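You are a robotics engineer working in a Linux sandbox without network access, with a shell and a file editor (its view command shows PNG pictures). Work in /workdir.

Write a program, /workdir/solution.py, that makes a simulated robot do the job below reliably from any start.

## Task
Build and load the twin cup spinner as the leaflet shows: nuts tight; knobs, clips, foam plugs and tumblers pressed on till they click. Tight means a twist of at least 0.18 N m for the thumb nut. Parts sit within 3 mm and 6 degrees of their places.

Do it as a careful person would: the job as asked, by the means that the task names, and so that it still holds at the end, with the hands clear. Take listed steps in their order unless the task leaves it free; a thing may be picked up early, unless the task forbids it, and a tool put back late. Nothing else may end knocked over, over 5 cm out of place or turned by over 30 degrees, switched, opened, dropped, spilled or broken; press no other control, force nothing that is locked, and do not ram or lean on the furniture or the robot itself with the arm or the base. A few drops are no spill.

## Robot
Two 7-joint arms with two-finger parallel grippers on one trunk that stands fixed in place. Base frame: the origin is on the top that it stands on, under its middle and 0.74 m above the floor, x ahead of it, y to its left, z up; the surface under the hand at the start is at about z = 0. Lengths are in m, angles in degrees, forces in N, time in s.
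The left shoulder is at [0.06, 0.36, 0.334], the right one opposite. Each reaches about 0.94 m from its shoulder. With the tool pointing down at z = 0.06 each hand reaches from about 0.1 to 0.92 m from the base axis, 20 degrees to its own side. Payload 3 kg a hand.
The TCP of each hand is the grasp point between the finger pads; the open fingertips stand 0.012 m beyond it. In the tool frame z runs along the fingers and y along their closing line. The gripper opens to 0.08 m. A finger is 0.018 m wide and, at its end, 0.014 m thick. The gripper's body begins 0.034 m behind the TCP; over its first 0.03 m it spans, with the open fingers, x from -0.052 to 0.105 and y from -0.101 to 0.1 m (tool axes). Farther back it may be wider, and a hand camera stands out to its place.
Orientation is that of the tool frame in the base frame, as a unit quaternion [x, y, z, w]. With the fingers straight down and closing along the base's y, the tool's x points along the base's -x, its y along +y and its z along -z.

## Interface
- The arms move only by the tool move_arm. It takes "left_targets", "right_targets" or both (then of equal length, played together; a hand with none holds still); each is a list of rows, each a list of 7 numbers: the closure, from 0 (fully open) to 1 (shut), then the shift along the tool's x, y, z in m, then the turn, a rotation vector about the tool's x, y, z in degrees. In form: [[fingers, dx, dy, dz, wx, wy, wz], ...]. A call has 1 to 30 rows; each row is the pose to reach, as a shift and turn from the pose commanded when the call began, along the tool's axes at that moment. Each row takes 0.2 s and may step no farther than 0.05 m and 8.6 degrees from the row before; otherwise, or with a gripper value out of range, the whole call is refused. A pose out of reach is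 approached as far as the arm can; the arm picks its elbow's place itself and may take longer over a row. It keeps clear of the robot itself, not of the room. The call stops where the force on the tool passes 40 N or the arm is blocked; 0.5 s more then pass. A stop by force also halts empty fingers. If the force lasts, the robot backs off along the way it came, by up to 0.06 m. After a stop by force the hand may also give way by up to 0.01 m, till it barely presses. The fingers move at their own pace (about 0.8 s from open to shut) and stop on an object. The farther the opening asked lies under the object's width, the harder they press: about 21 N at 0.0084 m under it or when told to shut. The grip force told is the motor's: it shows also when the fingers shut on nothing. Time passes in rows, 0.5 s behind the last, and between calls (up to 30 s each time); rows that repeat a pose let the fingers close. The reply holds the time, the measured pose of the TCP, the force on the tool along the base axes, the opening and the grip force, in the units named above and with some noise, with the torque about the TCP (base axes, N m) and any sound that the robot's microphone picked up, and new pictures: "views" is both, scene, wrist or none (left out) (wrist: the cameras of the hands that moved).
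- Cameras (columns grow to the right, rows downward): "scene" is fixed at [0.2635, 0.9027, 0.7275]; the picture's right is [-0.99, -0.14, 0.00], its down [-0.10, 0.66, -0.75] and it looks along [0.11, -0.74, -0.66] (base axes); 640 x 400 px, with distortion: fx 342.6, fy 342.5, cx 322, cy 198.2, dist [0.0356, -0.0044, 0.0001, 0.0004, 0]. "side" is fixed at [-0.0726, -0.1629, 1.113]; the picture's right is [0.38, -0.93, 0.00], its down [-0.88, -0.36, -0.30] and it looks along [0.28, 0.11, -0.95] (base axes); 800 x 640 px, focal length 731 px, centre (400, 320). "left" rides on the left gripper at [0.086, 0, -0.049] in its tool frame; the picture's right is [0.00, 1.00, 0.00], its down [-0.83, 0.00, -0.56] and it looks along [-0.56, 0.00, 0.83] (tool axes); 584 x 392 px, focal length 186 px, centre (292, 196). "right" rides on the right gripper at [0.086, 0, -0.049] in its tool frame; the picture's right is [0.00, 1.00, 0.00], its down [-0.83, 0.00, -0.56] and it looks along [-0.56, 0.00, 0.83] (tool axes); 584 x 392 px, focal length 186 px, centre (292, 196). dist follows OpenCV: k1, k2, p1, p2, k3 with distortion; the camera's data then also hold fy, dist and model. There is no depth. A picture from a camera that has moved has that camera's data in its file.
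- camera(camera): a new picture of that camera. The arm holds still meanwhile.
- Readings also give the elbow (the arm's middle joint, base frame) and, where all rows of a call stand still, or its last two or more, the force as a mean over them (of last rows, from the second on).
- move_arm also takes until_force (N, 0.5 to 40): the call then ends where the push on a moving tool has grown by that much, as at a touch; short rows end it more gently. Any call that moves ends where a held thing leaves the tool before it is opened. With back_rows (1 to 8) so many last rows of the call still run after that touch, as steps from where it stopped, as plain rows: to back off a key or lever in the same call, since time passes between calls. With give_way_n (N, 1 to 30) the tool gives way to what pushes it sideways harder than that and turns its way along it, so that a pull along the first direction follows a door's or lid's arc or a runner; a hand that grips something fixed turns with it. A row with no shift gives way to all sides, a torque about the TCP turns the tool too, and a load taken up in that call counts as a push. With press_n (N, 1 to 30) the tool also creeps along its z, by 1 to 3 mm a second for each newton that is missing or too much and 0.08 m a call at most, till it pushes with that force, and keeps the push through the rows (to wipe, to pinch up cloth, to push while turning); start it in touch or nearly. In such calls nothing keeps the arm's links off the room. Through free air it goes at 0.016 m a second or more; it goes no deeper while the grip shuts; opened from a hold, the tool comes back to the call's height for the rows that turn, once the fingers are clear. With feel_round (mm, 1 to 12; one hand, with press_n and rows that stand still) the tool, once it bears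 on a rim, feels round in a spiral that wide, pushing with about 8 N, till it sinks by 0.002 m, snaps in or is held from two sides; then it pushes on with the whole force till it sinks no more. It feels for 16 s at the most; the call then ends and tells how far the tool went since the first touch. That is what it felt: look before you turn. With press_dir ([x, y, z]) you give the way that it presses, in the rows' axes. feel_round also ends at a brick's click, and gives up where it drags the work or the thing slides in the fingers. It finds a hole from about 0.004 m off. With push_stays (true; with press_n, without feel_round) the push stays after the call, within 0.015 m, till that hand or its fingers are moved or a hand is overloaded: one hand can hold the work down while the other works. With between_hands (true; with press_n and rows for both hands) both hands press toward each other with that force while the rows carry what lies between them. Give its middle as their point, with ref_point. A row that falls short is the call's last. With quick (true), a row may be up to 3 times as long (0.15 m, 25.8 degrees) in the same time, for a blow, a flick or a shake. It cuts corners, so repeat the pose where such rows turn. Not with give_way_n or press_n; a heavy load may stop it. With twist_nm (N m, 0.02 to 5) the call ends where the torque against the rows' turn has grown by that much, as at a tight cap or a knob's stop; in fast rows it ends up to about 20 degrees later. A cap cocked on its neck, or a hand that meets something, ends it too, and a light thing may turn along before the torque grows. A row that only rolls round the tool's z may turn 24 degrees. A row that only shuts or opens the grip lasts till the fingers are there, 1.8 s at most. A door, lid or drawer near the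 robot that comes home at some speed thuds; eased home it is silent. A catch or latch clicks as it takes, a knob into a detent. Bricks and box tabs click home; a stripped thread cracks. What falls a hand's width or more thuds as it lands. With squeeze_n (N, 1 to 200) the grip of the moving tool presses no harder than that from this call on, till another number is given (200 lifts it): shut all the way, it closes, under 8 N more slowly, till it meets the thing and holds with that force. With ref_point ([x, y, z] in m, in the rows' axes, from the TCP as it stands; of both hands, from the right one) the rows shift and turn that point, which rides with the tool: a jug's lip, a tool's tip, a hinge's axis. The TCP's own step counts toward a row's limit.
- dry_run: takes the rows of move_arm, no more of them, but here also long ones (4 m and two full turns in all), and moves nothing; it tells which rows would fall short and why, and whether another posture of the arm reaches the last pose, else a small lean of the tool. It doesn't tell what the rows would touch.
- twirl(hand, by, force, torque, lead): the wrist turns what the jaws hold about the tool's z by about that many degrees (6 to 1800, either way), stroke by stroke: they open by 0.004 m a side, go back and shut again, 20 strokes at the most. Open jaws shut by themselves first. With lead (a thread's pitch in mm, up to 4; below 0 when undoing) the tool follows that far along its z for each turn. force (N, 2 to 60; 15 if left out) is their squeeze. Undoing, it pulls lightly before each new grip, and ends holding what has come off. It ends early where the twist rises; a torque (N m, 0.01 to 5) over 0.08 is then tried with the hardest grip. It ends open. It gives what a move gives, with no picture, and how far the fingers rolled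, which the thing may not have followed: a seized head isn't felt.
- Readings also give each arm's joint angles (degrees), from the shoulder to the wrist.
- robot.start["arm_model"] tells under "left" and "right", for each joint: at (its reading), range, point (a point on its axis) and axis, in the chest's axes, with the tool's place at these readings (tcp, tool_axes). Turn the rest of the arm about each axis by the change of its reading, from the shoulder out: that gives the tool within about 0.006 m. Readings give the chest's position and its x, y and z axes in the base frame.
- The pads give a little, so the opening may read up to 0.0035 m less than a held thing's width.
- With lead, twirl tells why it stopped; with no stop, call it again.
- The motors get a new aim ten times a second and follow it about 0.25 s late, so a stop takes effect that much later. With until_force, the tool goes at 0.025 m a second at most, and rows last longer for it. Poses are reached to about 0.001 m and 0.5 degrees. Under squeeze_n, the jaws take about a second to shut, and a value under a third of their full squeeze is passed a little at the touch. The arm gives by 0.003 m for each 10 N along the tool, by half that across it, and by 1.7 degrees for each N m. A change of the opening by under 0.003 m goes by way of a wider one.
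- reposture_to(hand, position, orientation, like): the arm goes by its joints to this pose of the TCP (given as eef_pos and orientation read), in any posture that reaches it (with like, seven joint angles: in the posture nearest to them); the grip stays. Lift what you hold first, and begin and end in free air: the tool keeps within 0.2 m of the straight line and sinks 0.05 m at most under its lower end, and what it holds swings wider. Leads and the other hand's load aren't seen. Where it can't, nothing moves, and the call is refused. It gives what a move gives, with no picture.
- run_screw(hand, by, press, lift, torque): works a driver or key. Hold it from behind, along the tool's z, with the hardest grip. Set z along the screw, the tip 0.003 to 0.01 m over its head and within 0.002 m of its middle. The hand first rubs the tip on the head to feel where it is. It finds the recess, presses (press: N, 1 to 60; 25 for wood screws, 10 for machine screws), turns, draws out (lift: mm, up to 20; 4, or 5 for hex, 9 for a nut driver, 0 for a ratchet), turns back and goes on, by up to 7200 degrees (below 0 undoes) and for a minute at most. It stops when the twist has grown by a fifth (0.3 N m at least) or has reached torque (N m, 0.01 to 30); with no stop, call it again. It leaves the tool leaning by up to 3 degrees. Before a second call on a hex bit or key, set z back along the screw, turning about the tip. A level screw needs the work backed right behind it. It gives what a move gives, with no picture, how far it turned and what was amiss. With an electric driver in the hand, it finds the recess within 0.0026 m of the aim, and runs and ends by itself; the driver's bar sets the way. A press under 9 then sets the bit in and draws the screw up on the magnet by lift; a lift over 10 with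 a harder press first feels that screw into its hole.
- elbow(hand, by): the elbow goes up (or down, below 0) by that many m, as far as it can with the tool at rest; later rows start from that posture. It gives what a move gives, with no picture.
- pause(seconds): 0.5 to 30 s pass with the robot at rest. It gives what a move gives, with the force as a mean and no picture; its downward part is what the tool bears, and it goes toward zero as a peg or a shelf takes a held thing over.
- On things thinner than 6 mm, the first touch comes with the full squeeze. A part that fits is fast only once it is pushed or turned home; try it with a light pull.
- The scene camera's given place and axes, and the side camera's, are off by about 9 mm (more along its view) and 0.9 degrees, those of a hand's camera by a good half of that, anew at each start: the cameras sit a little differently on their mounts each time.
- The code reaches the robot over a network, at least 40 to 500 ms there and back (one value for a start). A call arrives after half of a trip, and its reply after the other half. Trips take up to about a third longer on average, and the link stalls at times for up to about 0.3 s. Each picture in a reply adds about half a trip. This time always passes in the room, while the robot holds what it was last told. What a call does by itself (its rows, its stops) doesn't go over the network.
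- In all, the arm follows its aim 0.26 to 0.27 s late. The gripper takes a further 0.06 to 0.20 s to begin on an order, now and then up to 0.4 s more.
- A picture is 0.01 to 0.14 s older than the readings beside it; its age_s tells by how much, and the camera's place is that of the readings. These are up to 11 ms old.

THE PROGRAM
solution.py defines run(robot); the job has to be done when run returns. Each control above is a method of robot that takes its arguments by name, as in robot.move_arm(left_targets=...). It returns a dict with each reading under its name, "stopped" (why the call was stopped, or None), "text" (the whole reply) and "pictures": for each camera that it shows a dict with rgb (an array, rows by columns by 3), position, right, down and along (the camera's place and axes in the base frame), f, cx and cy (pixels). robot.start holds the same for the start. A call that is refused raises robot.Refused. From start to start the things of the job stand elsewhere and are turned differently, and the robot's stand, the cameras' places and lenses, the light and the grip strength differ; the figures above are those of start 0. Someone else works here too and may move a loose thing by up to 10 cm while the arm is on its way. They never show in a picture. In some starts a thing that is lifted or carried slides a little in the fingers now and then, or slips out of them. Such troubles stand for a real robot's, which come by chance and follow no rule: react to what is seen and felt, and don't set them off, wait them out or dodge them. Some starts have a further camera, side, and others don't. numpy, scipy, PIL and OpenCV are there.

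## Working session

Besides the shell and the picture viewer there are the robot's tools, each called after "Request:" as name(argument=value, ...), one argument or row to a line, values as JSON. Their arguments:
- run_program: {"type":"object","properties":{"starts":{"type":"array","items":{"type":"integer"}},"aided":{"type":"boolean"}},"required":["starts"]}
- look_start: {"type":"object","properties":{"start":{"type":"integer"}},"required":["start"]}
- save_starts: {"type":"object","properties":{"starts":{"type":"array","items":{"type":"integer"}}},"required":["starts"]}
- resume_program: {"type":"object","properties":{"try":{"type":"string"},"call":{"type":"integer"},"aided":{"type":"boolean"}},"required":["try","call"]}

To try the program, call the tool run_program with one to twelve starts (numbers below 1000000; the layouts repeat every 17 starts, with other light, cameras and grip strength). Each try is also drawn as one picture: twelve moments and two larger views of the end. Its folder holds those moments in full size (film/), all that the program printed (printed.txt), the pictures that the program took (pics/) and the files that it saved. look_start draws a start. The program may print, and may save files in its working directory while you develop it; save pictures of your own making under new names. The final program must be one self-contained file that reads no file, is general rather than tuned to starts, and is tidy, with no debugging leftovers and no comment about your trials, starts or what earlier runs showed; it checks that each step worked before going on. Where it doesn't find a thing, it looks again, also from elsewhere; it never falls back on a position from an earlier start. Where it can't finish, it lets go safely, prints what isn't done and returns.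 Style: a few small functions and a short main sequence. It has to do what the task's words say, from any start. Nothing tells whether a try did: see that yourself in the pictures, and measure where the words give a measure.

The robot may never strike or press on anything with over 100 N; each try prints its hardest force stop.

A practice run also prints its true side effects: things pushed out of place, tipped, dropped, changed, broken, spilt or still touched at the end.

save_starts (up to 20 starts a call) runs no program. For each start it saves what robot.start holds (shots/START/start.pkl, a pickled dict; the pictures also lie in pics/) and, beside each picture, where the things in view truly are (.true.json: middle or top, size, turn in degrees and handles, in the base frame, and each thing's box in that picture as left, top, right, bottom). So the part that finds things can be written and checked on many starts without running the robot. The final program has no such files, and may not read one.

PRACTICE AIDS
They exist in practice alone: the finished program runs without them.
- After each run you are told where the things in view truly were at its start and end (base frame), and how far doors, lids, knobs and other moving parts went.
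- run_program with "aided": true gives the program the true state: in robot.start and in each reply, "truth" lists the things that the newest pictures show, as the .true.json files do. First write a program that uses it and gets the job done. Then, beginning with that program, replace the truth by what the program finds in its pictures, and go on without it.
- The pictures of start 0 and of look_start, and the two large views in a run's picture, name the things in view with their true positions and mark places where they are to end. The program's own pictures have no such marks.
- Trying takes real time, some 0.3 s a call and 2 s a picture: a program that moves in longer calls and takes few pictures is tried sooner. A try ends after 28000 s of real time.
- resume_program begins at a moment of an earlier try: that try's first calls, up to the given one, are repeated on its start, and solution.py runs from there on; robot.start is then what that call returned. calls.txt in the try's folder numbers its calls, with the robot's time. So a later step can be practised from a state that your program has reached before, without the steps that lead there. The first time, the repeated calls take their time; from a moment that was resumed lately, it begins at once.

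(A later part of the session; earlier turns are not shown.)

```bash
cd /workdir; cut -c1-230 runs/022_start20/log.txt; echo; sed -n '/^.*== step 0/,$p' runs/022_start22/log.txt | cut -c1-200 | head -32; echo;  sed -n '/^.*== step 0/,$p' runs/022_start18/log.txt | cut -c1-200 | head -16
```

```text
< 0.76>8 13 plate [ 369.  -199.6] [ -0.  -0. -98.] true[ 2.  -3.4  0. ]
8 13 walls 723.0 -814.0
29 52 calibrated 6 [ 371.1 -202.6   -0.9] [ -0.   -0.  -98.1] true[-0.1 -0.4  0.9] [-4.6 -0.6  0.3 -0.2 -0.   0.2] [-3.2  0.6 -8.   0.   0.  -0.5]
< 0.76>50 81 walls 733.0 -829.0
<motor 0.77 0.65><bridge 0.62><nut 0.87 0.86 0.84><clip 0.76 0.75><knob 0.93 0.92><saddle 0.46 0.43><green plug ><green plug 0.84><pink plug 0.81><black tumbler 0.94><tray 0.77 0.76><green arm 0.51><pink arm 0.57><white tumbler 0.
50 81 room [-30.   0.   0.] [0. 0. 0.]
55 106   plate [0.1 0.1 0. ] [ 0.  0. -0.] found 0.75 true[-0.2 -0.6  0.9]
57 108   plate [0.5 0.6 0. ] [0.  0.  0.2] found 0.54 true[-0.7 -1.2  0.9]
60 115   push 2  left 1.7 side [ 0.5 -0.2  0. ] F [ 1.1 -0.6  0.2] T [0. 4. 3.] 
64 121 PRINT Trying again: the right arm fell short
64 121 room [0. 0. 0.] [0. 0. 0.]
64 121 == step 1 install motor cpu 32
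64 121 take motor right cost -4 tilt 0 gap 64 width 48 at [14.  0. 70.]
67 129   spot motor [-0.3 -0.2  0. ] [ 0.   0.  -0.3] like 0.59 true[ 0.9 -0.2  0. ]
69 134   spot motor [0.1 1.8 0. ] [0.  0.  0.5] like 0.69 true[ 0.8 -2.1  0. ]
71 136   spot motor [0.8 0.5 0. ] [ 0.   0.  -0.5] like 0.69 true[-0.  -2.6  0. ]
73 139   taken gap 48.2 grip 38.9 F [ 0.   0.1 -2.7] slid [-0.7  0.  -1.2]
73 139 mount motor right cost 6 tilt 0 gap 55 width 48 at [14.  0. 70.]
75 141   hold [ 0.6 -0.   0.2] [-0.   0.4  0. ] found 0.65 gap 48.2  true[-0.4 -1.9  0.7]
75 141   plate [10.5 -1.6  0. ] [0.  0.  3.4] found 0.83 true[0.3 0.2 0.9]
77 145   hold [ 0.6 -0.   0.2] [-0.   0.5  0. ] found 0.64 gap 48.2  true[-0.2 -1.9 -0.2]
77 145   plate [0.2 0.2 0. ] [0. 0. 0.] found 0.78 true[ 0.1 -0.   0.9]
79 147   hold [ 0.8 -0.  -0. ] [-0.   0.4  0. ] found 0.66 gap 48.2  true[ 0.6 -2.3  0.1]
79 147   plate [-0.2  0.3  0. ] [0. 0. 0.] found 0.75 true[ 0.4 -0.3  0.9]
83 155   push 4  left 0.5 side [ 0.9 -0.3  0. ] F [ 0.1  0.2 -0.1] T [-3. -5. -1.] 
84 156   push 8  left 0.5 side [ 1.  -0.4  0. ] F [ 1.2 -1.   5.2] T [ -5. -10.   0.] 
88 161   mounted
88 161 == step 2 install motor cpu 34
88 161 take motor left cost 1 tilt 0 gap 64 width 48 at [14.  0. 70.]
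94 174   spot motor [-0.2 -1.7  0. ] [ 0.   0.  -0.2] like 0.66 true[0.3 1.  0. ]
96 179   spot motor [0.1 1.3 0. ] [0.  0.  0.1] like 0.67 true[ 0.2 -0.3  0. ]
98 181   spot motor [ 0.2 -0.1  0. ] [ 0.   0.  -0.1] like 0.65 true[ 0.  -0.2  0. ]
100 184   taken gap 47.9 grip 39.3 F [-0.3 -0.2 -2.2] slid [ 0.8  0.  -1.1]
100 184 mount motor left cost 12 tilt 0 gap 55 width 48 at [14.  0. 70.]
102 186   hold [-0.6 -0.  -0.1] [ 0.   0.8 -0. ] found 0.69 gap 47.9  true[ 0.2 -0.3  0.5]
102 186   plate [-0.5 -0.6  0. ] [ 0.   0.  -0.2] found 0.84 true[0.9 0.2 0.9]
104 190   hold [ 0.  -0.  -0.3] [-0.   1.1  0. ] found 0.54 gap 47.9  true[-0.3  0.6  0.5]
104 190   plate [ 0.7 -0.   0. ] [0. 0. 0.] found 0.77 true[0.2 0.2 0.9]
106 192   hold [ 0.   0.  -0.3] [ 0.  1. -0.] found 0.54 gap 47.9  true[-0.3  0.3  0.5]
106 192   plate [-0.  -0.2  0. ] [ 0.  0. -0.] found 0.72 true[0.2 0.4 0.9]
113 202   push 4  left 0.9 side [ 0.1 -0.4  0. ] F [-0.8 -0.4  0.9] T [ 3. -2.  1.] 
114 204   push 8  left 0.8 side [ 0.  -0.5  0. ] F [-2.8 -1.4  5.5] T [ 5. -4.  0.] 
118 208   mounted
118 208 == step 3 install bridge cpu 35
118 208 take bridge right cost -3 tilt -15 gap 62 width 46 at [ 0. 60. 22.]
126 224   spot bridge [0.5 0.6 0. ] [ 0.  -0.   0.2] like 0.67 true[-0.1 -0.4  0. ]
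128 228   spot bridge [-0.8 -0.2  0. ] [ 0.  -0.  -0.1] like 0.69 true[ 0.6 -0.3  0. ]
130 229   spot bridge [0.4 1.4 0. ] [ 0.  -0.   0.5] like 0.73 true[ 0.2 -1.7  0. ]
132 233   taken gap 45.5 grip 39.3 F [ 0.   0.3 -1.6] slid [-2.2  0.   0.8]
132 233 mount bridge right cost 23 tilt -15 gap 53 width 46 at [ 0. 60. 22.]
134 235   hold [ 2.  -0.  -0.8] [-0.   0.2  0. ] found 0.60 gap 45.5  true[-0.3 -2.4 -0.2]
134 235   plate [-0.   0.9  0. ] [0.  0.  0.1] found 0.79 true[ 0.3 -0.5  0.9]
136 239   hold [ 1.8 -0.  -0.7] [ 0.  -0.3 -0. ] found 0.63 gap 45.5  true[-0.1 -3.3 -0.4]
136 239   plate [-0.2  0.9  0. ] [ 0.  0. -0.] found 0.61 true[ 0.4 -1.4  0.9]
138 241   hold [ 2.2  0.  -0.8] [-0.  -1.1  0. ] found 0.61 gap 45.5  true[-0.1 -2.6 -0.7]
138 241   plate [0.3 0.5 0. ] [ 0.   0.  -0.2] found 0.61 true[ 0.2 -2.   0.9]
145 251   push 4  left 1.0 side [ 0.3 -0.5  0. ] F [-1.2  0.3  0.2] T [14.  5.  1.] 
146 252   push 8  left 0.9 side [0.3 0.  0. ] F [-0.9 -0.5  3.3] T [18.  3. -3.] 
150 257   mounted
150 257 == step 4 install nut cpu 37

<tray ><tray 0.82>79 137 == step 0 make_room  cpu 31
79 137 room [0. 0. 0.] [  0.   0. -10.]
82 144   plate [-0.7  0.2  0. ] [0.  0.  0.3] found 0.58 true[ 0.5 -0.4 -0.2]
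84 146   plate [-0.2 -0.7  0. ] [0.  0.  0.1] found 0.58 true[ 0.7  0.3 -0.2]
87 153   push 2  left 1.2 side [ 0.3 -0.3  0. ] F [0.4 0.6 1.8] T [12.  2.  1.] 
88 153   ~ move_arm stopped in row 1 (right hand): the force on the tool passed its limit at 40 N (the readings are from after the
92 156   plate [0.5 0.7 0. ] [ 0.   0.  -0.1] found 0.59 true[ 0.2 -0.4 -0.2]
92 156 == step 1 install motor cpu 32
92 156 take motor right cost -1 tilt 15 gap 64 width 48 at [14.  0. 70.]
95 161   spot motor [0.5 0.3 0. ] [-0.  -0.  -0.3] like 0.56 true[-0.1 -0.2 -0. ]
97 166   spot motor [-0.2  0.3  0. ] [-0.  -0.  -0.1] like 0.61 true[ 0.2 -0.5 -0. ]
99 168   spot motor [-1.1  0.1  0. ] [-0.  -0.   0.9] like 0.55 true[ 1.3 -0.7 -0. ]
101 171   taken gap 47.8 grip 31.0 F [ 0.6  0.2 -3.5] slid [-0.3  0.  -1.4]
101 171 mount motor right cost 40 tilt 15 gap 55 width 48 at [14.  0. 70.]
103 172   hold [ 0.2  0.  -2.4] [-0.  -3.6  0. ] found 0.48 gap 47.8  true[-0.2 -1.  -0. ]
103 172   plate [-0.2  0.2  0. ] [ 0.   0.  -0.2] found 0.71 true[ 0.4 -0.6 -0.2]
105 174   hold [-0.6  0.  -3.6] [-0.  -5.3  0. ] found 0.45 gap 47.8 CHANGED true[ 0.6 -3.  -3.7]
105 174   plate [0.3 0.2 0. ] [0. 0. 0.] found 0.71 true[ 0.1 -0.9 -0.2]
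106 174   ~ move_arm stopped in row 1 (right hand): the force on the tool changed by as much as was asked; the commanded pose now l
106 176 PRINT Trying again: the right hand met something
108 178 mount motor right cost 98 tilt 20 gap 55 width 48 at [14.5  0.  66.8]
110 180   hold [0.5 0.  0.8] [-0.   0.8  0. ] found 0.49 gap 47.8  true[-0.1 -2.1 -3. ]
110 180   plate [ 0.2 -0.2  0. ] [0.  0.  0.1] found 0.71 true[-0.1 -0.7 -0.2]
112 182   hold [ 0.4  0.  -0.3] [-0.  -0.6  0. ] found 0.47 gap 47.8  true[ 0.2 -2.2 -3.3]
112 182   plate [-0.3  0.   0. ] [ 0.   0.  -0.1] found 0.70 true[ 0.2 -0.7 -0.2]
113 182   ~ move_arm stopped in row 1 (right hand): the force on the tool changed by as much as was asked; the commanded pose now l
113 184 PRINT Trying again: the right hand met something
115 185 mount motor right cost 158 tilt 20 gap 55 width 48 at [14.5  0.  66.8]
117 186   hold [ 0.2 -0.   0.6] [ 0.   0.3 -0. ] found 0.48 gap 47.8  true[ 0.8 -1.7 -2.8]
117 186   plate [0.6 0.7 0. ] [0.  0.  0.2] found 0.68 true[-0.4 -1.4 -0.2]
119 188   hold [ 0.2 -0.  -0.5] [ 0. -1. -0.] found 0.48 gap 47.8  true[ 0.9 -2.5 -2.6]
119 188   plate [-0.6 -0.9  0. ] [ 0.   0.  -0.2] found 0.70 true[ 0.2 -0.5 -0.2]

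<motor 0.66 0.66><bridge 0.64><nut 0.86 0.86 0.83><clip 0.86 0.84><knob 0.95 0.93><saddle 0.50 0.50><green plug ><green plug 0.85><pink plug 0.89><black tumbler 0.96><tray 0.85 0.82><green arm 0.52><p
53 108 room [ 40. -10.   0.] [  0.   0. -15.]
60 144   plate [-0.1  0.2  0. ] [0. 0. 0.] found 0.85 true[-0.4 -0.1  0.3]
62 147   plate [0.2 0.4 0. ] [ 0.  0. -0.] found 0.74 true[-0.6 -0.5  0.3]
65 156   push 2  left 0.9 side [0.1 0.1 0. ] F [-0.9  1.4  1.6] T [-12.  -0.  -3.] 
67 158   ~ move_arm stopped in row 5 (right hand): the force on the tool passed its limit at 40 N (the readings are from after the
67 160 PRINT Trying again: the right arm stopped: stopped in row 5 (right hand): the force on the tool passed its limit at 40 N (the readings are from after the stop); the commanded pose is now the me
70 164 room [ 40. -10.   0.] [  0.   0. -15.]
73 169   plate [ 2.7 -1.5  0. ] [ 0.   0.  -0.1] found 0.84 true[-0.3 -0.   0.3]
75 172   plate [ 0.2 -0.   0. ] [0. 0. 0.] found 0.71 true[-0.5 -0.   0.3]
78 181   push 2  left 0.8 side [ 0.5 -0.1  0. ] F [ 0.9 -0.   5.3] T [-20.  -1.   5.] 
79 181   ~ move_arm stopped in row 1 (right hand): the force on the tool passed its limit at 40 N (the readings are from after the
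83 186   plate [-0.3  0.2  0. ] [0. 0. 0.] found 0.85 true[-0.2 -0.2  0.3]
83 186 == step 1 install motor cpu 33
83 186 take motor right cost 14 tilt -30 gap 64 width 48 at [14.  0. 76.]
85 189 PRINT Trying again: reposture_to was refused: it found no way there; nothing moved
```

```bash
cd /workdir; ls; wc -l src/*.py; cat dev/build.sh; cat dev/wrap.py
```

```text
__pycache__
dev
pics
runs
shots
solution.py
src
start0
v
  227 src/10_geom.py
   47 src/20_parts.py
   84 src/25_kinds.py
  127 src/30_kin.py
  213 src/40_arm.py
  247 src/50_vision.py
  153 src/60_plan.py
  169 src/70_survey.py
  236 src/80_skills.py
  100 src/90_main.py
 1603 total
#!/bin/bash
# build.sh [stop step] [run state]  -> dev solution.py ; build.sh final -> plain
cd /workdir; cat src/*.py > solution.py
if [ "$1" != final ]; then
  echo "STOP = ${1:-99}" >> solution.py
  if [ -n "$2" ]; then echo "RESUME = ('$2', '$3')" >> solution.py; python -c "
import pickle; s=pickle.load(open('runs/$2/state_$3.pkl','rb')); print('call', s['calls'], s['clock'])"; else echo "RESUME = None" >> solution.py; fi
  cat dev/wrap.py >> solution.py
fi
python -m py_compile solution.py


# ================= development wrapper =================
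import pickle, time, traceback, builtins, glob, resource
np.set_printoptions(precision=1, suppress=True, linewidth=200, legacy='1.25')
G = globals(); LOG = open('log.txt', 'w'); LOOKS = []; S = dict(calls=0, cell=None, step=0, troubles=[], truth=None)
def log(*a): builtins.print('%d %.0f' % (S['calls'], S['cell'].reading['clock'] if S['cell'] else 0), *a, file=LOG, flush=True)
def print(*a):
    log('PRINT', *a); S['troubles'].append('%d@%d ' % (S['step'], S['calls']) + ' '.join(map(str, a))[:150].replace('Trying again: the ', ''))
class Proxy:
    def __init__(s, r): s.r = r; s.start = r.start; s.Refused = r.Refused
    def __getattr__(s, n):
        def f(**k):
            S['calls'] += 1; out = getattr(s.r, n)(**k); S['truth'] = out.get('truth') or S['truth']
            h = re.findall('heard:.*', out.get('text', ''))
            if h or out.get('stopped'): log('  ~', n, *h, str(out.get('stopped'))[:110])
            return out
        return f
def wrap(name, before=None, after=None):
    f = G[name]
    def g(*a, **k):
        c = before(*a, **k) if before else None
        try: out = f(*a, **k)
        except Trouble:
            if after and name in ('spot',): after(c, None, *a, **k)
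            raise
        if after: after(c, out, *a, **k)
        return out
    G[name] = g
def dd(a, b): return '%s %s' % ((b - a)[:3, 3], turn_of(b @ inv(a)))
def tl(T): return int(round(np.degrees(np.arccos(np.clip(-T[2, 2], -1, 1))))) * (1 if T[2, 0] > 0 else -1)
def true_err(p):
    n = dict(arm='collar', plate='base plate').get(p.name.split()[-1], p.name.split()[-1]); c = p.centre
    t = [1000 * np.array(t['centre']) - c for t in S['truth'] or [] if n in t['name']]
    return 'true%s' % min(t, key=norm) if t and min(map(norm, t)) < 110 else ''
def a_look(c, p, arm):
    cell = arm.cell; LOOKS.append(dict(call=S['calls'], arm=arm.name, tool=arm.pose, gap=arm.gap, mount=arm.mount, q=arm.posture, plate=cell.plate.pose, load=arm.load and arm.load.name, hold=arm.hold,
        parts=[(t.name, t.pose, t.place is not None, t.astray, t is arm.load) for t in cell.parts]))
wrap('look', None, a_look)
def a_spot(c, o, cell, part, pic):
    s = likeness(part, [pic], others(cell, part)); log('  spot', part.name, dd(c, part.pose), 'like', s and round(s, 2), true_err(part))
wrap('spot', lambda cell, part, *a: part.pose, a_spot)
wrap('locate_plate', lambda cell, *a: cell.plate.pose, lambda c, o, cell, *a: log('  plate', dd(c, cell.plate.pose), 'found %.2f' % S['found'], true_err(cell.plate)))
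def a_fit(c, o, thing, *a, **k): S['found'] = o; S['fit'] = (c, thing.pose)
wrap('fit', lambda thing, *a, **k: thing.pose, a_fit)
def a_hold(c, o, arm, pic):
    a, b = S['fit']; R = pic.tool[:3, :3]; p = arm.load
    log('  hold', (apply(b, p.shape.centre) - apply(a, p.shape.centre))[0] @ R, turn_of(b @ inv(a)) @ R, 'found %.2f' % S['found'], 'gap %.1f' % arm.gap, 'CHANGED' if c is not arm.hold else '', true_err(p))
wrap('check_hold', lambda arm, pic: arm.hold, a_hold)
def a_push(c, o, arm, d, f, seat, **k):
    e = (seat - arm.pose)[:3, 3]; R = S['cell'].plate.pose[:3, :3]
    log('  push', f, k or '', 'left %.1f' % (e @ d), 'side', (e - d * (e @ d)) @ R, 'F', arm.read('force') @ R, 'T', (100 * arm.read('torque') @ R).round(), 'CLICK' if o else '')
wrap('push', None, a_push)
def wy(w): return '%s %s cost %d tilt %d gap %d width %d at %s' % (w.part.name, w.arm.name, w.cost, tl(w.path[0]), w.gap, w.grasp.width, w.grasp.tool[:3, 3])
wrap('take', lambda cell, w: log('take', wy(w)), lambda c, o, cell, w: log('  taken gap %.1f' % w.arm.gap, 'grip', w.arm.read('grasp_force'), 'F', w.arm.read('force'), 'slid', (w.arm.hold @ w.grasp.tool)[:3, 3]))
wrap('mount', lambda cell, w, *a: log('mount', wy(w)), lambda c, o, cell, w, *a: log('  mounted'))
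wrap('set_down', lambda cell, w: log('set_down', wy(w), w.place[:3, 3]))
wrap('plan_strokes', None, lambda c, o, *a: log('strokes', wy(o[0]), 'sweep', o[1]))
wrap('stroke', None, lambda c, o, arm, *a: LOG.write('[%.2f %.1f F%.0f]' % (o, arm.gap, norm(arm.read('force')))))
wrap('seek', lambda cell, p: log('seek', p.name, p.centre), lambda c, o, cell, p: log('  found', p.centre, turn_of(p.pose), true_err(p)))
wrap('find_walls', None, lambda c, o, cell, *a: log('walls', cell.room['back'].pose[0, 3].round(), cell.room['side'].pose[1, 3].round()))
wrap('find_plate', None, lambda c, o, cell: log('plate', cell.plate.pose[:2, 3], turn_of(cell.plate.pose), true_err(cell.plate)))
wrap('calibrate', None, lambda c, o, cell, p: log('calibrated', len(p), cell.plate.pose[:3, 3], turn_of(cell.plate.pose), true_err(cell.plate), *[np.r_[(inv(CAMERA) @ a.mount)[:3, 3], turn_of(inv(CAMERA) @ a.mount)] for a in cell.arms]))
wrap('search', None, lambda c, o, shape, *a, **k: LOG.write('<%s %s>' % (next((n for n, v in KINDS.items() if v.shape is shape), ''), ' '.join('%.2f' % t.score for t in o))))
wrap('roomiest_plate_pose', None, lambda c, o, cell: log('room', dd(cell.plate.pose, o)))
def state(cell):
    return dict(calls=S['calls'], step=S['step'], clock=cell.reading['clock'], start={k: v for k, v in S['start'].items() if k not in ('pictures', 'truth')}, plate=cell.plate.pose,
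        room={k: (t.name, t.pose) for k, t in cell.room.items()}, parts=[(p.name, p.pose, p.place, p.astray) for p in cell.parts], arms=[(a.mount, a.home, a.closure) for a in cell.arms])
def b_persist(cell, action, *a):
    if action.__name__ == 'install': S['step'] += 1
    pickle.dump(state(cell), open('state_%02d%s.pkl' % (S['step'], 't' if action.__name__ == 'tighten' else ''), 'wb')); pickle.dump(LOOKS, open('looks.pkl', 'wb'))
    log('== step', S['step'], action.__name__, a[0] if a and isinstance(a[0], str) else '', 'cpu %.0f' % time.process_time())
    if S['step'] > STOP: raise KeyboardInterrupt
wrap('persist', b_persist)
def restore(cell, st):
    cell.plate.pose = st['plate']; shapes = dict(wall=Shape(Solid((8, 2000), 2000, (0, 2000))), leaflet=LEAFLET_STAND, rack=RACK)
    cell.room = {k: Thing(n, shapes[n], p) for k, (n, p) in st['room'].items()}; cell.parts = [Part(p[0]) for p in st['parts']]
    for p, (_, *v) in zip(cell.parts, st['parts']): p.pose, p.place, p.astray = v
    for a, v in zip(cell.arms, st['arms']): a.mount, a.home, a.closure = v
final_run = run
def run(robot):
    proxy = Proxy(robot); S['start'] = robot.start; init = Cell.__init__
    if RESUME:
        st = pickle.load(open('/workdir/runs/%s/state_%s.pkl' % RESUME, 'rb')); S['start'] = st['start']; proxy.start = {**st['start'], **robot.start}
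        assert abs(robot.start['clock'] - st['clock']) < 3, (robot.start['clock'], st['clock'])
        skip = max(st['step'] - 1, 0); S['calls'], S['step'] = st['calls'], skip; steps = leaflet_steps()
        def resumed(cell):
            restore(cell, st); G['leaflet_steps'] = lambda: steps
            if RESUME[1].endswith('t'):
                S['step'] += 1; persist(cell, tighten, min((p for p in cell.parts if p.place is not None), key=lambda p: norm((p.place - steps[skip][1])[:3, 3]))); del steps[0]
            del steps[:skip]
        G['survey'] = resumed; G['leaflet_steps'] = lambda: steps
        if st['step']: G['make_room'] = lambda cell: None
    def cell_init(s, r): init(s, r); S['cell'] = s
    Cell.__init__ = cell_init
    try: final_run(proxy)
    except KeyboardInterrupt: pass
    except Exception: log(traceback.format_exc()); builtins.print(traceback.format_exc()[-500:])
    pickle.dump(LOOKS, open('looks.pkl', 'wb'))
    builtins.print('step', S['step'], 'cpu %.0f' % time.process_time(), 'MB %d' % (resource.getrusage(0).ru_maxrss / 1e3), '|', ' | '.join(S['troubles'])[-700:])
```

```bash
cd /workdir; cat src/10_geom.py src/20_parts.py src/25_kinds.py
```

```text
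"""Builds and loads the twin cup spinner. Lengths are in mm, angles in degrees, poses are 4 x 4 matrices."""
import itertools
import re
from functools import cached_property

import cv2
import numpy as np
from numpy.linalg import inv, norm
from scipy.spatial.distance import cdist
from scipy.spatial.transform import Rotation

cv2.setNumThreads(1)
X, Y, Z = np.eye(3)
FAR = 40.0  # clearances beyond this don't matter
TRIES = 6
RANDOM = np.random.default_rng(0)


class Trouble(Exception):
    """A step did not work out."""


# ---------------------------------------------------------------- geometry

def pose(shift=(0, 0, 0), turn=(0, 0, 0)):
    """The pose with this shift and rotation vector."""
    result = np.eye(4)
    result[:3, :3], result[:3, 3] = cv2.Rodrigues(np.radians(turn, dtype=float))[0], shift
    return result


def axes_pose(origin, x, z):
    return np.vstack([np.column_stack([x, np.cross(z, x), z, origin]), [0, 0, 0, 1]])


def turn_about(point, turn):
    return pose(point, turn) @ pose(-np.asarray(point, float))


def turn_of(frame):
    return np.degrees(Rotation.from_matrix(frame[..., :3, :3]).as_rotvec())


def apply(frame, points):
    """Points carried by a pose, or by each of several."""
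    return points @ np.swapaxes(frame[..., :3, :3], -1, -2) + frame[..., None, :3, 3]


def unit(vector):
    return vector / np.maximum(norm(vector, axis=-1, keepdims=True), 1e-9)


def between(first, last, step, turn_step):
    """Evenly spaced poses that lead from first to last."""
    shift, turn = last[:3, 3] - first[:3, 3], turn_of(inv(first) @ last)
    count = int(max(norm(shift) / step, norm(turn) / turn_step)) + 1
    return [pose(shift * k / count) @ first @ pose(turn=turn * k / count) for k in range(1, count + 1)]


class Solid:
    """A box whose edges along one axis may be rounded; fully rounded, it is a cylinder."""

    def __init__(self, x, y, z, radius=0.0, axis=2, colour=None):
        low, high = np.array([span if np.ndim(span) else (-span, span) for span in (x, y, z)], float).T
        self.centre, self.half, self.radius, self.colour = (low + high) / 2, (high - low) / 2, radius, colour
        self.order = [(axis + 1) % 3, (axis + 2) % 3, axis]
        self.u, self.v, self.w = np.eye(3)[self.order]
        self.length = self.half[axis]
        self.core = (self.half - radius) * (self.u + self.v)

    def distance(self, points):
        u, v, w = (abs(points[..., k] - self.centre[k]) - self.half[k] for k in self.order)
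        u, v = u + self.radius, v + self.radius
        side = np.hypot(np.maximum(u, 0), np.maximum(v, 0)) + np.minimum(np.maximum(u, v), 0) - self.radius
        return np.hypot(np.maximum(side, 0), np.maximum(w, 0)) + np.minimum(np.maximum(side, w), 0)

    def outward(self, angles):
        """Side normals at these angles (radians) and the outline's points that belong to them."""
        normals = np.outer(np.cos(angles), self.u) + np.outer(np.sin(angles), self.v)
        return normals, self.centre + np.sign(normals) * self.core + self.radius * normals

    def outline(self, step):
        """Points and tangents round the middle cross-section."""
        corners = self.outward((np.arange(64) + 0.5) * np.pi / 32)[1]
        sides = np.roll(corners, -1, 0) - corners
        ends = np.cumsum(norm(sides, axis=1))
        count = max(int(ends[-1] / step), 8)
        along = (np.arange(count) + 0.5) * ends[-1] / count
        k = np.searchsorted(ends, along)
        return corners[k] + sides[k] - unit(sides[k]) * (ends[k] - along)[:, None], unit(sides[k])

    def skin(self, step):
        """Points all over the surface."""
        loop = np.vstack([self.outline(step)[0], self.outward(np.pi / 4 * np.arange(1, 8, 2))[1]])
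        heights = np.linspace(-self.length, self.length, int(2 * self.length / step) + 2)
        spans = [np.linspace(-h, h, int(2 * h / step) + 2)[1:-1] for h in self.half[self.order[:2]]]
        cap = self.centre + np.reshape([a * self.u + b * self.v for a, b in itertools.product(*spans)], (-1, 3))
        cap = cap[self.distance(cap) < 0]
        return np.vstack([loop + h * self.w for h in heights] + [cap + h * self.w for h in heights[[0, -1]]])

    def creases(self, step):
        """Points and tangents along the sharp edges."""
        loop, tangents = self.outline(step)
        lines = [(loop + h * self.w, tangents) for h in (-self.length, self.length)]
        return lines + (self.uprights(np.pi / 4 * np.arange(1, 8, 2), step) if not self.radius else [])

    def limbs(self, eye, step):
        """Points and tangents along the two lines where the rounded side turns away from the eye."""
        angles = (np.arange(180) + 0.5) * np.pi / 90
        normals, points = self.outward(angles)
        facing = ((eye - points) * normals).sum(1) > 0
        return self.uprights(angles[facing != np.roll(facing, 1)], step) if self.radius else []

    def uprights(self, angles, step):
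        heights = np.linspace(-self.length, self.length, int(2 * self.length / step) + 2)[1:-1, None]
        return [(foot + heights * self.w, np.tile(self.w, (len(heights), 1))) for foot in self.outward(angles)[1]]

    @cached_property
    def faces(self):
        normals, points = self.outward(np.linspace(0, 2 * np.pi, 24 if self.radius else 4, endpoint=False))
        offsets = np.r_[(normals * points).sum(1), self.length + np.array([1, -1]) * (self.centre @ self.w)]
        return np.vstack([normals, self.w, -self.w]), offsets - 0.1 - 0.009 * self.radius

    def hides(self, points, eye):
        normals, offsets = self.faces
        slope = normals @ (eye - points).T + 1e-9
        crossing = (offsets[:, None] - normals @ points.T) / slope
        return np.where(slope < 0, crossing, 0).max(0) < np.where(slope > 0, crossing, 1).min(0)


def cylinder(radius, span, axis=2, at=(0, 0), colour=None):
    spans = [(c - radius, c + radius) for c in at]
    spans.insert(axis, span)
    return Solid(*spans, radius, axis, colour)


class Shape:
    """A union of solids."""

    def __init__(self, *solids, step=10.0):
        self.solids, self.step = solids, step
        low = np.min([s.centre - s.half for s in solids], 0)
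        high = np.max([s.centre + s.half for s in solids], 0)
        self.centre, self.size = (low + high) / 2, high - low
        self.corners = np.array(list(itertools.product(*zip(low, high))))

    def distance(self, points):
        return np.min([s.distance(points) for s in self.solids], 0)

    def hides(self, points, eye):
        return np.any([s.hides(points, eye) for s in self.solids], 0)

    @cached_property
    def skin(self):
        points = np.vstack([s.skin(self.step) for s in self.solids])
        return points[self.distance(points) > -0.2]

    @cached_property
    def patches(self):
        """For each colour, points on the surface, away from the edges."""
        found = {}
        for solid in self.solids:
            if solid.colour not in (None, 'steel') and np.sort(solid.half)[1] > 3:
                points = solid.skin(self.step / 2)
                inner = (abs(points - solid.centre) < solid.half - 1.5).sum(1) >= 2 - bool(solid.radius)
                found.setdefault(solid.colour, []).append(points[inner & (self.distance(points) > -0.2)])
        return [(colour, RANDOM.permutation(np.vstack(points))[:150]) for colour, points in found.items()]

    @cached_property
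    def creases(self):
        """For each solid, its sharp edges without the seams where it runs flush into a like one."""
        found = []
        for solid in self.solids:
            points, tangents = map(np.vstack, zip(*solid.creases(self.step / 3)))
            across = unit(np.cross(tangents, (0.3, 0.5, 0.8)))
            ring = [points + 0.3 * (np.cos(a) * across + np.sin(a) * np.cross(tangents, across))
                    for a in np.arange(12) * np.pi / 6]
            alike = Shape(*(s for s in self.solids if s.colour == solid.colour))
            sharp = ~np.isin((alike.distance(np.array(ring)) < 0).sum(0), (5, 6, 7, 12))
            found.append((points[sharp], tangents[sharp]))
        return found

    def edges(self, eye):
        """Points and tangents of the edges that a camera at this point can tell apart.

        Black shows only its outline, a thin blue wall only its lit rim, any other thin solid only its outline."""
        lines = [(*line, np.full(len(line[0]), k)) for k, solid in enumerate(self.solids)
                 for line in [self.creases[k]] + solid.limbs(eye, self.step / 3)]
        points, tangents, owner = map(np.concatenate, zip(*lines))
        seen = ~self.hides(points, eye)
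        points, tangents, owner = points[seen], tangents[seen], owner[seen]
        beyond, plain = points + 200 * unit(points - eye), np.ones(len(points), bool)
        black = np.array([solid.colour == 'black' for solid in self.solids])[owner]
        for k, solid in enumerate(self.solids):
            which = black if solid.colour == 'black' else owner == k
            if solid.colour == 'black' or norm(eye - solid.centre) > 70 * solid.half.min():
                plain[which] &= solid.hides(points[which], beyond[which]) == (solid.colour == 'blue')
        return points[plain], tangents[plain]


class Thing:
    """A shape that stands somewhere in the room."""

    def __init__(self, name, shape, place=None):
        self.name, self.shape, self.pose = name, shape, place

    @property
    def centre(self):
        return apply(self.pose, self.shape.centre)[0]


def clearance(points, things, radii=0.0):
    """For each row of points, how far the balls round them stay from the things."""
    flat = points.reshape(-1, 3)
    radii = np.broadcast_to(radii, points.shape[:-1]).ravel()
    best, reach = np.full(len(flat), FAR), FAR + radii.max()
    low, high = flat.min(0) - reach, flat.max(0) + reach
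    for thing in things:
        corners = apply(thing.pose, thing.shape.corners)
        first, last = corners.min(0), corners.max(0)
        if (first < high).all() and (last > low).all():
            near = np.flatnonzero(flat[:, 2] < last[2] + reach)
            near = near[((flat[near] > first - reach) & (flat[near] < last + reach)).all(1)]
            distance = thing.shape.distance(apply(inv(thing.pose), flat[near])) - radii[near]
            best[near] = np.minimum(best[near], distance)
    return best.reshape(points.shape[:-1]).min(-1)


# ---------------------------------------------------------------- the kit

def mirrored(*spans):
    """A span and its mirror image."""
    return [(low, high) for a, b in spans for low, high in ((a, b), (-b, -a))]


def plate_shape():
    solids = [Solid(190, 100, (0, 7), colour='gold')]
    solids += [cylinder(3, (7, 20), at=stud, colour='steel') for stud in ((-170, -60), (-170, 60), (-15, 0))]
    for lane, side in itertools.product((-60, 60), (-1, 1)):
        for x, y, length, width in ((-115, 26.5 * side, 25, 2), (-15 + 14.5 * side, 0, 2, 16),
                                    (100 + 73 * side, 0, 2, 12), (100, 30 * side, 50, 2)):
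            solids.append(Solid((x - length, x + length), (lane + y - width, lane + y + width), (7, 10), colour='black'))
    return Shape(*solids, step=18.0)


def arm_shape(colour):
    return Shape(Solid((-85, -63), 6, 6, colour='steel'), cylinder(11, (-63, 85), 0, colour='white'),
                 cylinder(15, (10.5, 18.5), 0, colour=colour))


PLATE = plate_shape()
MOTOR = Shape(Solid((-62, 34), 24, (0, 3), colour='gold'), Solid((-8, 36), 23.5, (3, 84.5), 4, colour='gold'),
              cylinder(3, (84.5, 96), at=(14, 0), colour='steel'), cylinder(13, (36, 62), 0, (0, 61.5), 'steel'))
BRIDGE = Shape(Solid(12, 83, (0, 3), colour='gold'),
               *(Solid(12, y, (3, 28), colour='gold') for y in mirrored((37, 83))),
               *(Solid(12, y, (28, 34), colour='gold') for y in mirrored((42, 78))),
               *(Solid(4, y, (34, 42), colour='steel') for y in mirrored((52, 68))))
NUT = Shape(cylinder(9.5, (0, 6)), cylinder(12.8, (6, 18.5), colour='red'), step=7.0)
KNOB = Shape(cylinder(10.6, (0, 18), colour='black'), step=7.0)
SADDLE = Shape(Solid(12, 18, (0, 14.5), colour='white'),
               *(Solid(12, y, (14.5, 30), colour='white') for y in mirrored((11.5, 18))), step=8.0)
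CLIP = Shape(Solid(12, 23, (46, 53), colour='black'),
             *(Solid(12, y, (0, 46), colour='black') for y in mirrored((19, 23))), step=8.0)
TRAY = Shape(Solid(69, 26, (0, 2), colour='blue'),
             *(Solid(66, y, (0, 16), colour='blue') for y in mirrored((24.5, 27))),
             *(Solid(x, 23, (0, 16), colour='blue') for x in mirrored((67.5, 70))))
ARMS = {colour: arm_shape(colour) for colour in ('green', 'pink')}
PLUGS = {colour: Shape(cylinder(23, (0, 126), colour=colour), step=12.0) for colour in ('green', 'pink')}
TUMBLERS = {colour: Shape(cylinder(26.5, (0, 130), colour=colour), step=12.0) for colour in ('white', 'black')}

RACK = Shape(Solid(58, 50, (0, 8)), *(Solid(x, 50, (0, 24)) for x in mirrored((38, 52))))
LEAFLET = Shape(Solid((0, 4), 211, (7, 103)), Solid((-0.5, 0), (-185, -54), (19, 87), colour='gold'), step=24.0)
LEAFLET_STAND = Shape(Solid((0, 12), 212, (0, 308)), Solid((0, 130), 170, (0, 308)))
LEAN = pose(turn=31 * Y)

class Grasp:
    """The tool's pose in a part's frame, the part's width there, and a cost for being less than ideal."""

    def __init__(self, tool, width, cost):
        self.tool, self.width, self.cost = tool, width, cost


def grasps(points, width, closing=Y, pitches=range(-45, 46, 15), ideal=0, cost=0):
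    """Grasps at some points, the best first, pitched about the closing line, with the camera on either side."""
    return [Grasp(pose(point, pitch * closing) @ axes_pose(np.zeros(3), side * np.cross(Z, closing), -Z), width,
                  cost + 6 * k + 0.3 * abs(pitch - ideal))
            for k, point in enumerate(points) for pitch in pitches for side in (1, -1)]


class Kind:
    """A kind of part: how it looks, how it is held and how it goes on."""

    def __init__(self, shape, likeness, folds, holds, entry, force, clicks=False, rest=np.eye(4)):
        self.shape, self.likeness, self.folds, self.rests = shape, likeness, folds, [rest]
        self.entry, self.force, self.clicks = np.array(entry, float), force, clicks
        self.grasps = holds[::2] if folds == ROUND else holds
        self.turns = np.array([pose(turn=360 * k / folds * Z) for k in range(folds)])


def sleeve_grasps(width, top):
    tilts = (-90, -75, -60, -45, -30, 30, 45, 60, 75, 90)
    holds = grasps([(0, 0, top - depth) for depth in (45, 28, 14)], width, pitches=tilts)
    for hold in holds:
        hold.cost = 0.2 * (hold.tool[2, 3] - top + 45)
    return holds


ROUND = 24
NUT_TRAVEL = 6.7  # how far a nut runs down its stud
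TIGHT = 0.23  # N m
RIB_GRASPS = (grasps([(65, 0, 19), (130, 0, 19)], 64, pitches=[0])
              + grasps([(-110, 0, 19)], 71, pitches=[0], cost=20))
KINDS = {
    'motor': Kind(MOTOR, 0.67, 1, grasps([(14, 0, 70), (14, 0, 76)], 48)
                  + grasps([(14, y, z) for y, z in ((16, 33), (-16, 33), (22, 82), (-22, 82), (0, 88.5))], 44, X,
                           range(-75, 76, 15), cost=80), (0, 0, 17), 8),
    'bridge': Kind(BRIDGE, 0.6, 2, grasps([(0, 60, 22)], 46) + grasps([(0, 60, 22)], 24, X, cost=60), (0, 0, 17), 8),
    'nut': Kind(NUT, 0.85, ROUND, grasps([(0, 0, 18), (0, 0, 21.5)], 25.5, pitches=range(-63, 64, 9)), (0, 0, 7.5), 4),
    'knob': Kind(KNOB, 0.9, ROUND, grasps([(0, 0, 16), (0, 0, 19), (0, 0, 22)], 21), (0, 0, 13), 12, True),
    'saddle': Kind(SADDLE, 0.45, 2, grasps([(0, 0, 21), (0, 0, 26)], 36)[::2]
                   + grasps([(0, 0, 17), (0, 14, 24), (0, -14, 24)], 24, X, cost=50)[::2], (0, 0, 11), 8),
    'tray': Kind(TRAY, 0.8, 2, grasps([(0, 0, 17.5), (0, 0, 20.5), (25, 0, 20.5), (-25, 0, 20.5)], 54)[::2],
                 (0, 0, 7), 6),
    'clip': Kind(CLIP, 0.76, 2, grasps([(0, 0, 44)], 46)[::2]
                 + grasps([(0, 0, 59.5), (0, 19, 55), (0, -19, 55)], 24, X, cost=80)[::2], (0, 0, 48), 12, True),
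    **{f'{colour} arm': Kind(shape, 0.52, 1, grasps([(70, 0, 0), (76, 0, 0)], 22, pitches=range(-60, 61, 15))
                             + grasps([(14.5, 0, 0)], 30, cost=40), (26, 0, 0), 6, rest=pose(27 * Z))
       for colour, shape in ARMS.items()},
    **{f'{colour} plug': Kind(shape, 0.84, ROUND, sleeve_grasps(46, 128), (71, 0, 0), 12, True)
       for colour, shape in PLUGS.items()},
    **{f'{colour} tumbler': Kind(shape, likeness, ROUND, sleeve_grasps(53, 130), (122, 0, 0), 12, True)
       for (colour, shape), likeness in zip(TUMBLERS.items(), (0.58, 0.9))},
}


SEARCH_ORDER = ('motor', 'bridge', 'nut', 'clip', 'knob', 'saddle', 'green plug', 'pink plug', 'black tumbler', 'tray',
                'green arm', 'pink arm', 'white tumbler')


def leaflet_steps():
    """The kinds of the parts and their places on the plate, in the leaflet's order."""
    def pair(kinds, x, z, turn=0 * Y):
        return [(kind, pose((x, lane, z), turn)) for kind, lane in zip(kinds, (60, -60))]

    return (pair(['motor'] * 2, -124, 7) + [('bridge', pose((-15, 0, 7)))]
            + pair(['nut'] * 2, -170, 10 + NUT_TRAVEL) + [('nut', pose((-15, 0, 10 + NUT_TRAVEL)))]
            + pair(['knob'] * 2, -110, 93) + pair(['saddle'] * 2, -15, 41) + pair(['tray'] * 2, 100, 7)
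            + pair(['green arm', 'pink arm'], 1, 68) + pair(['clip'] * 2, -15, 35)
            + pair(['green plug', 'pink plug'], 20, 68, 90 * Y)
            + pair(['white tumbler', 'black tumbler'], 31, 68, 90 * Y))


class Part(Thing):
    """A part of the kit. Once fitted, it has a place on the plate; while astray, it is not where its pose says."""

    def __init__(self, name):
        super().__init__(name, KINDS[name].shape)
        self.kind, self.place, self.astray = KINDS[name], None, True
```

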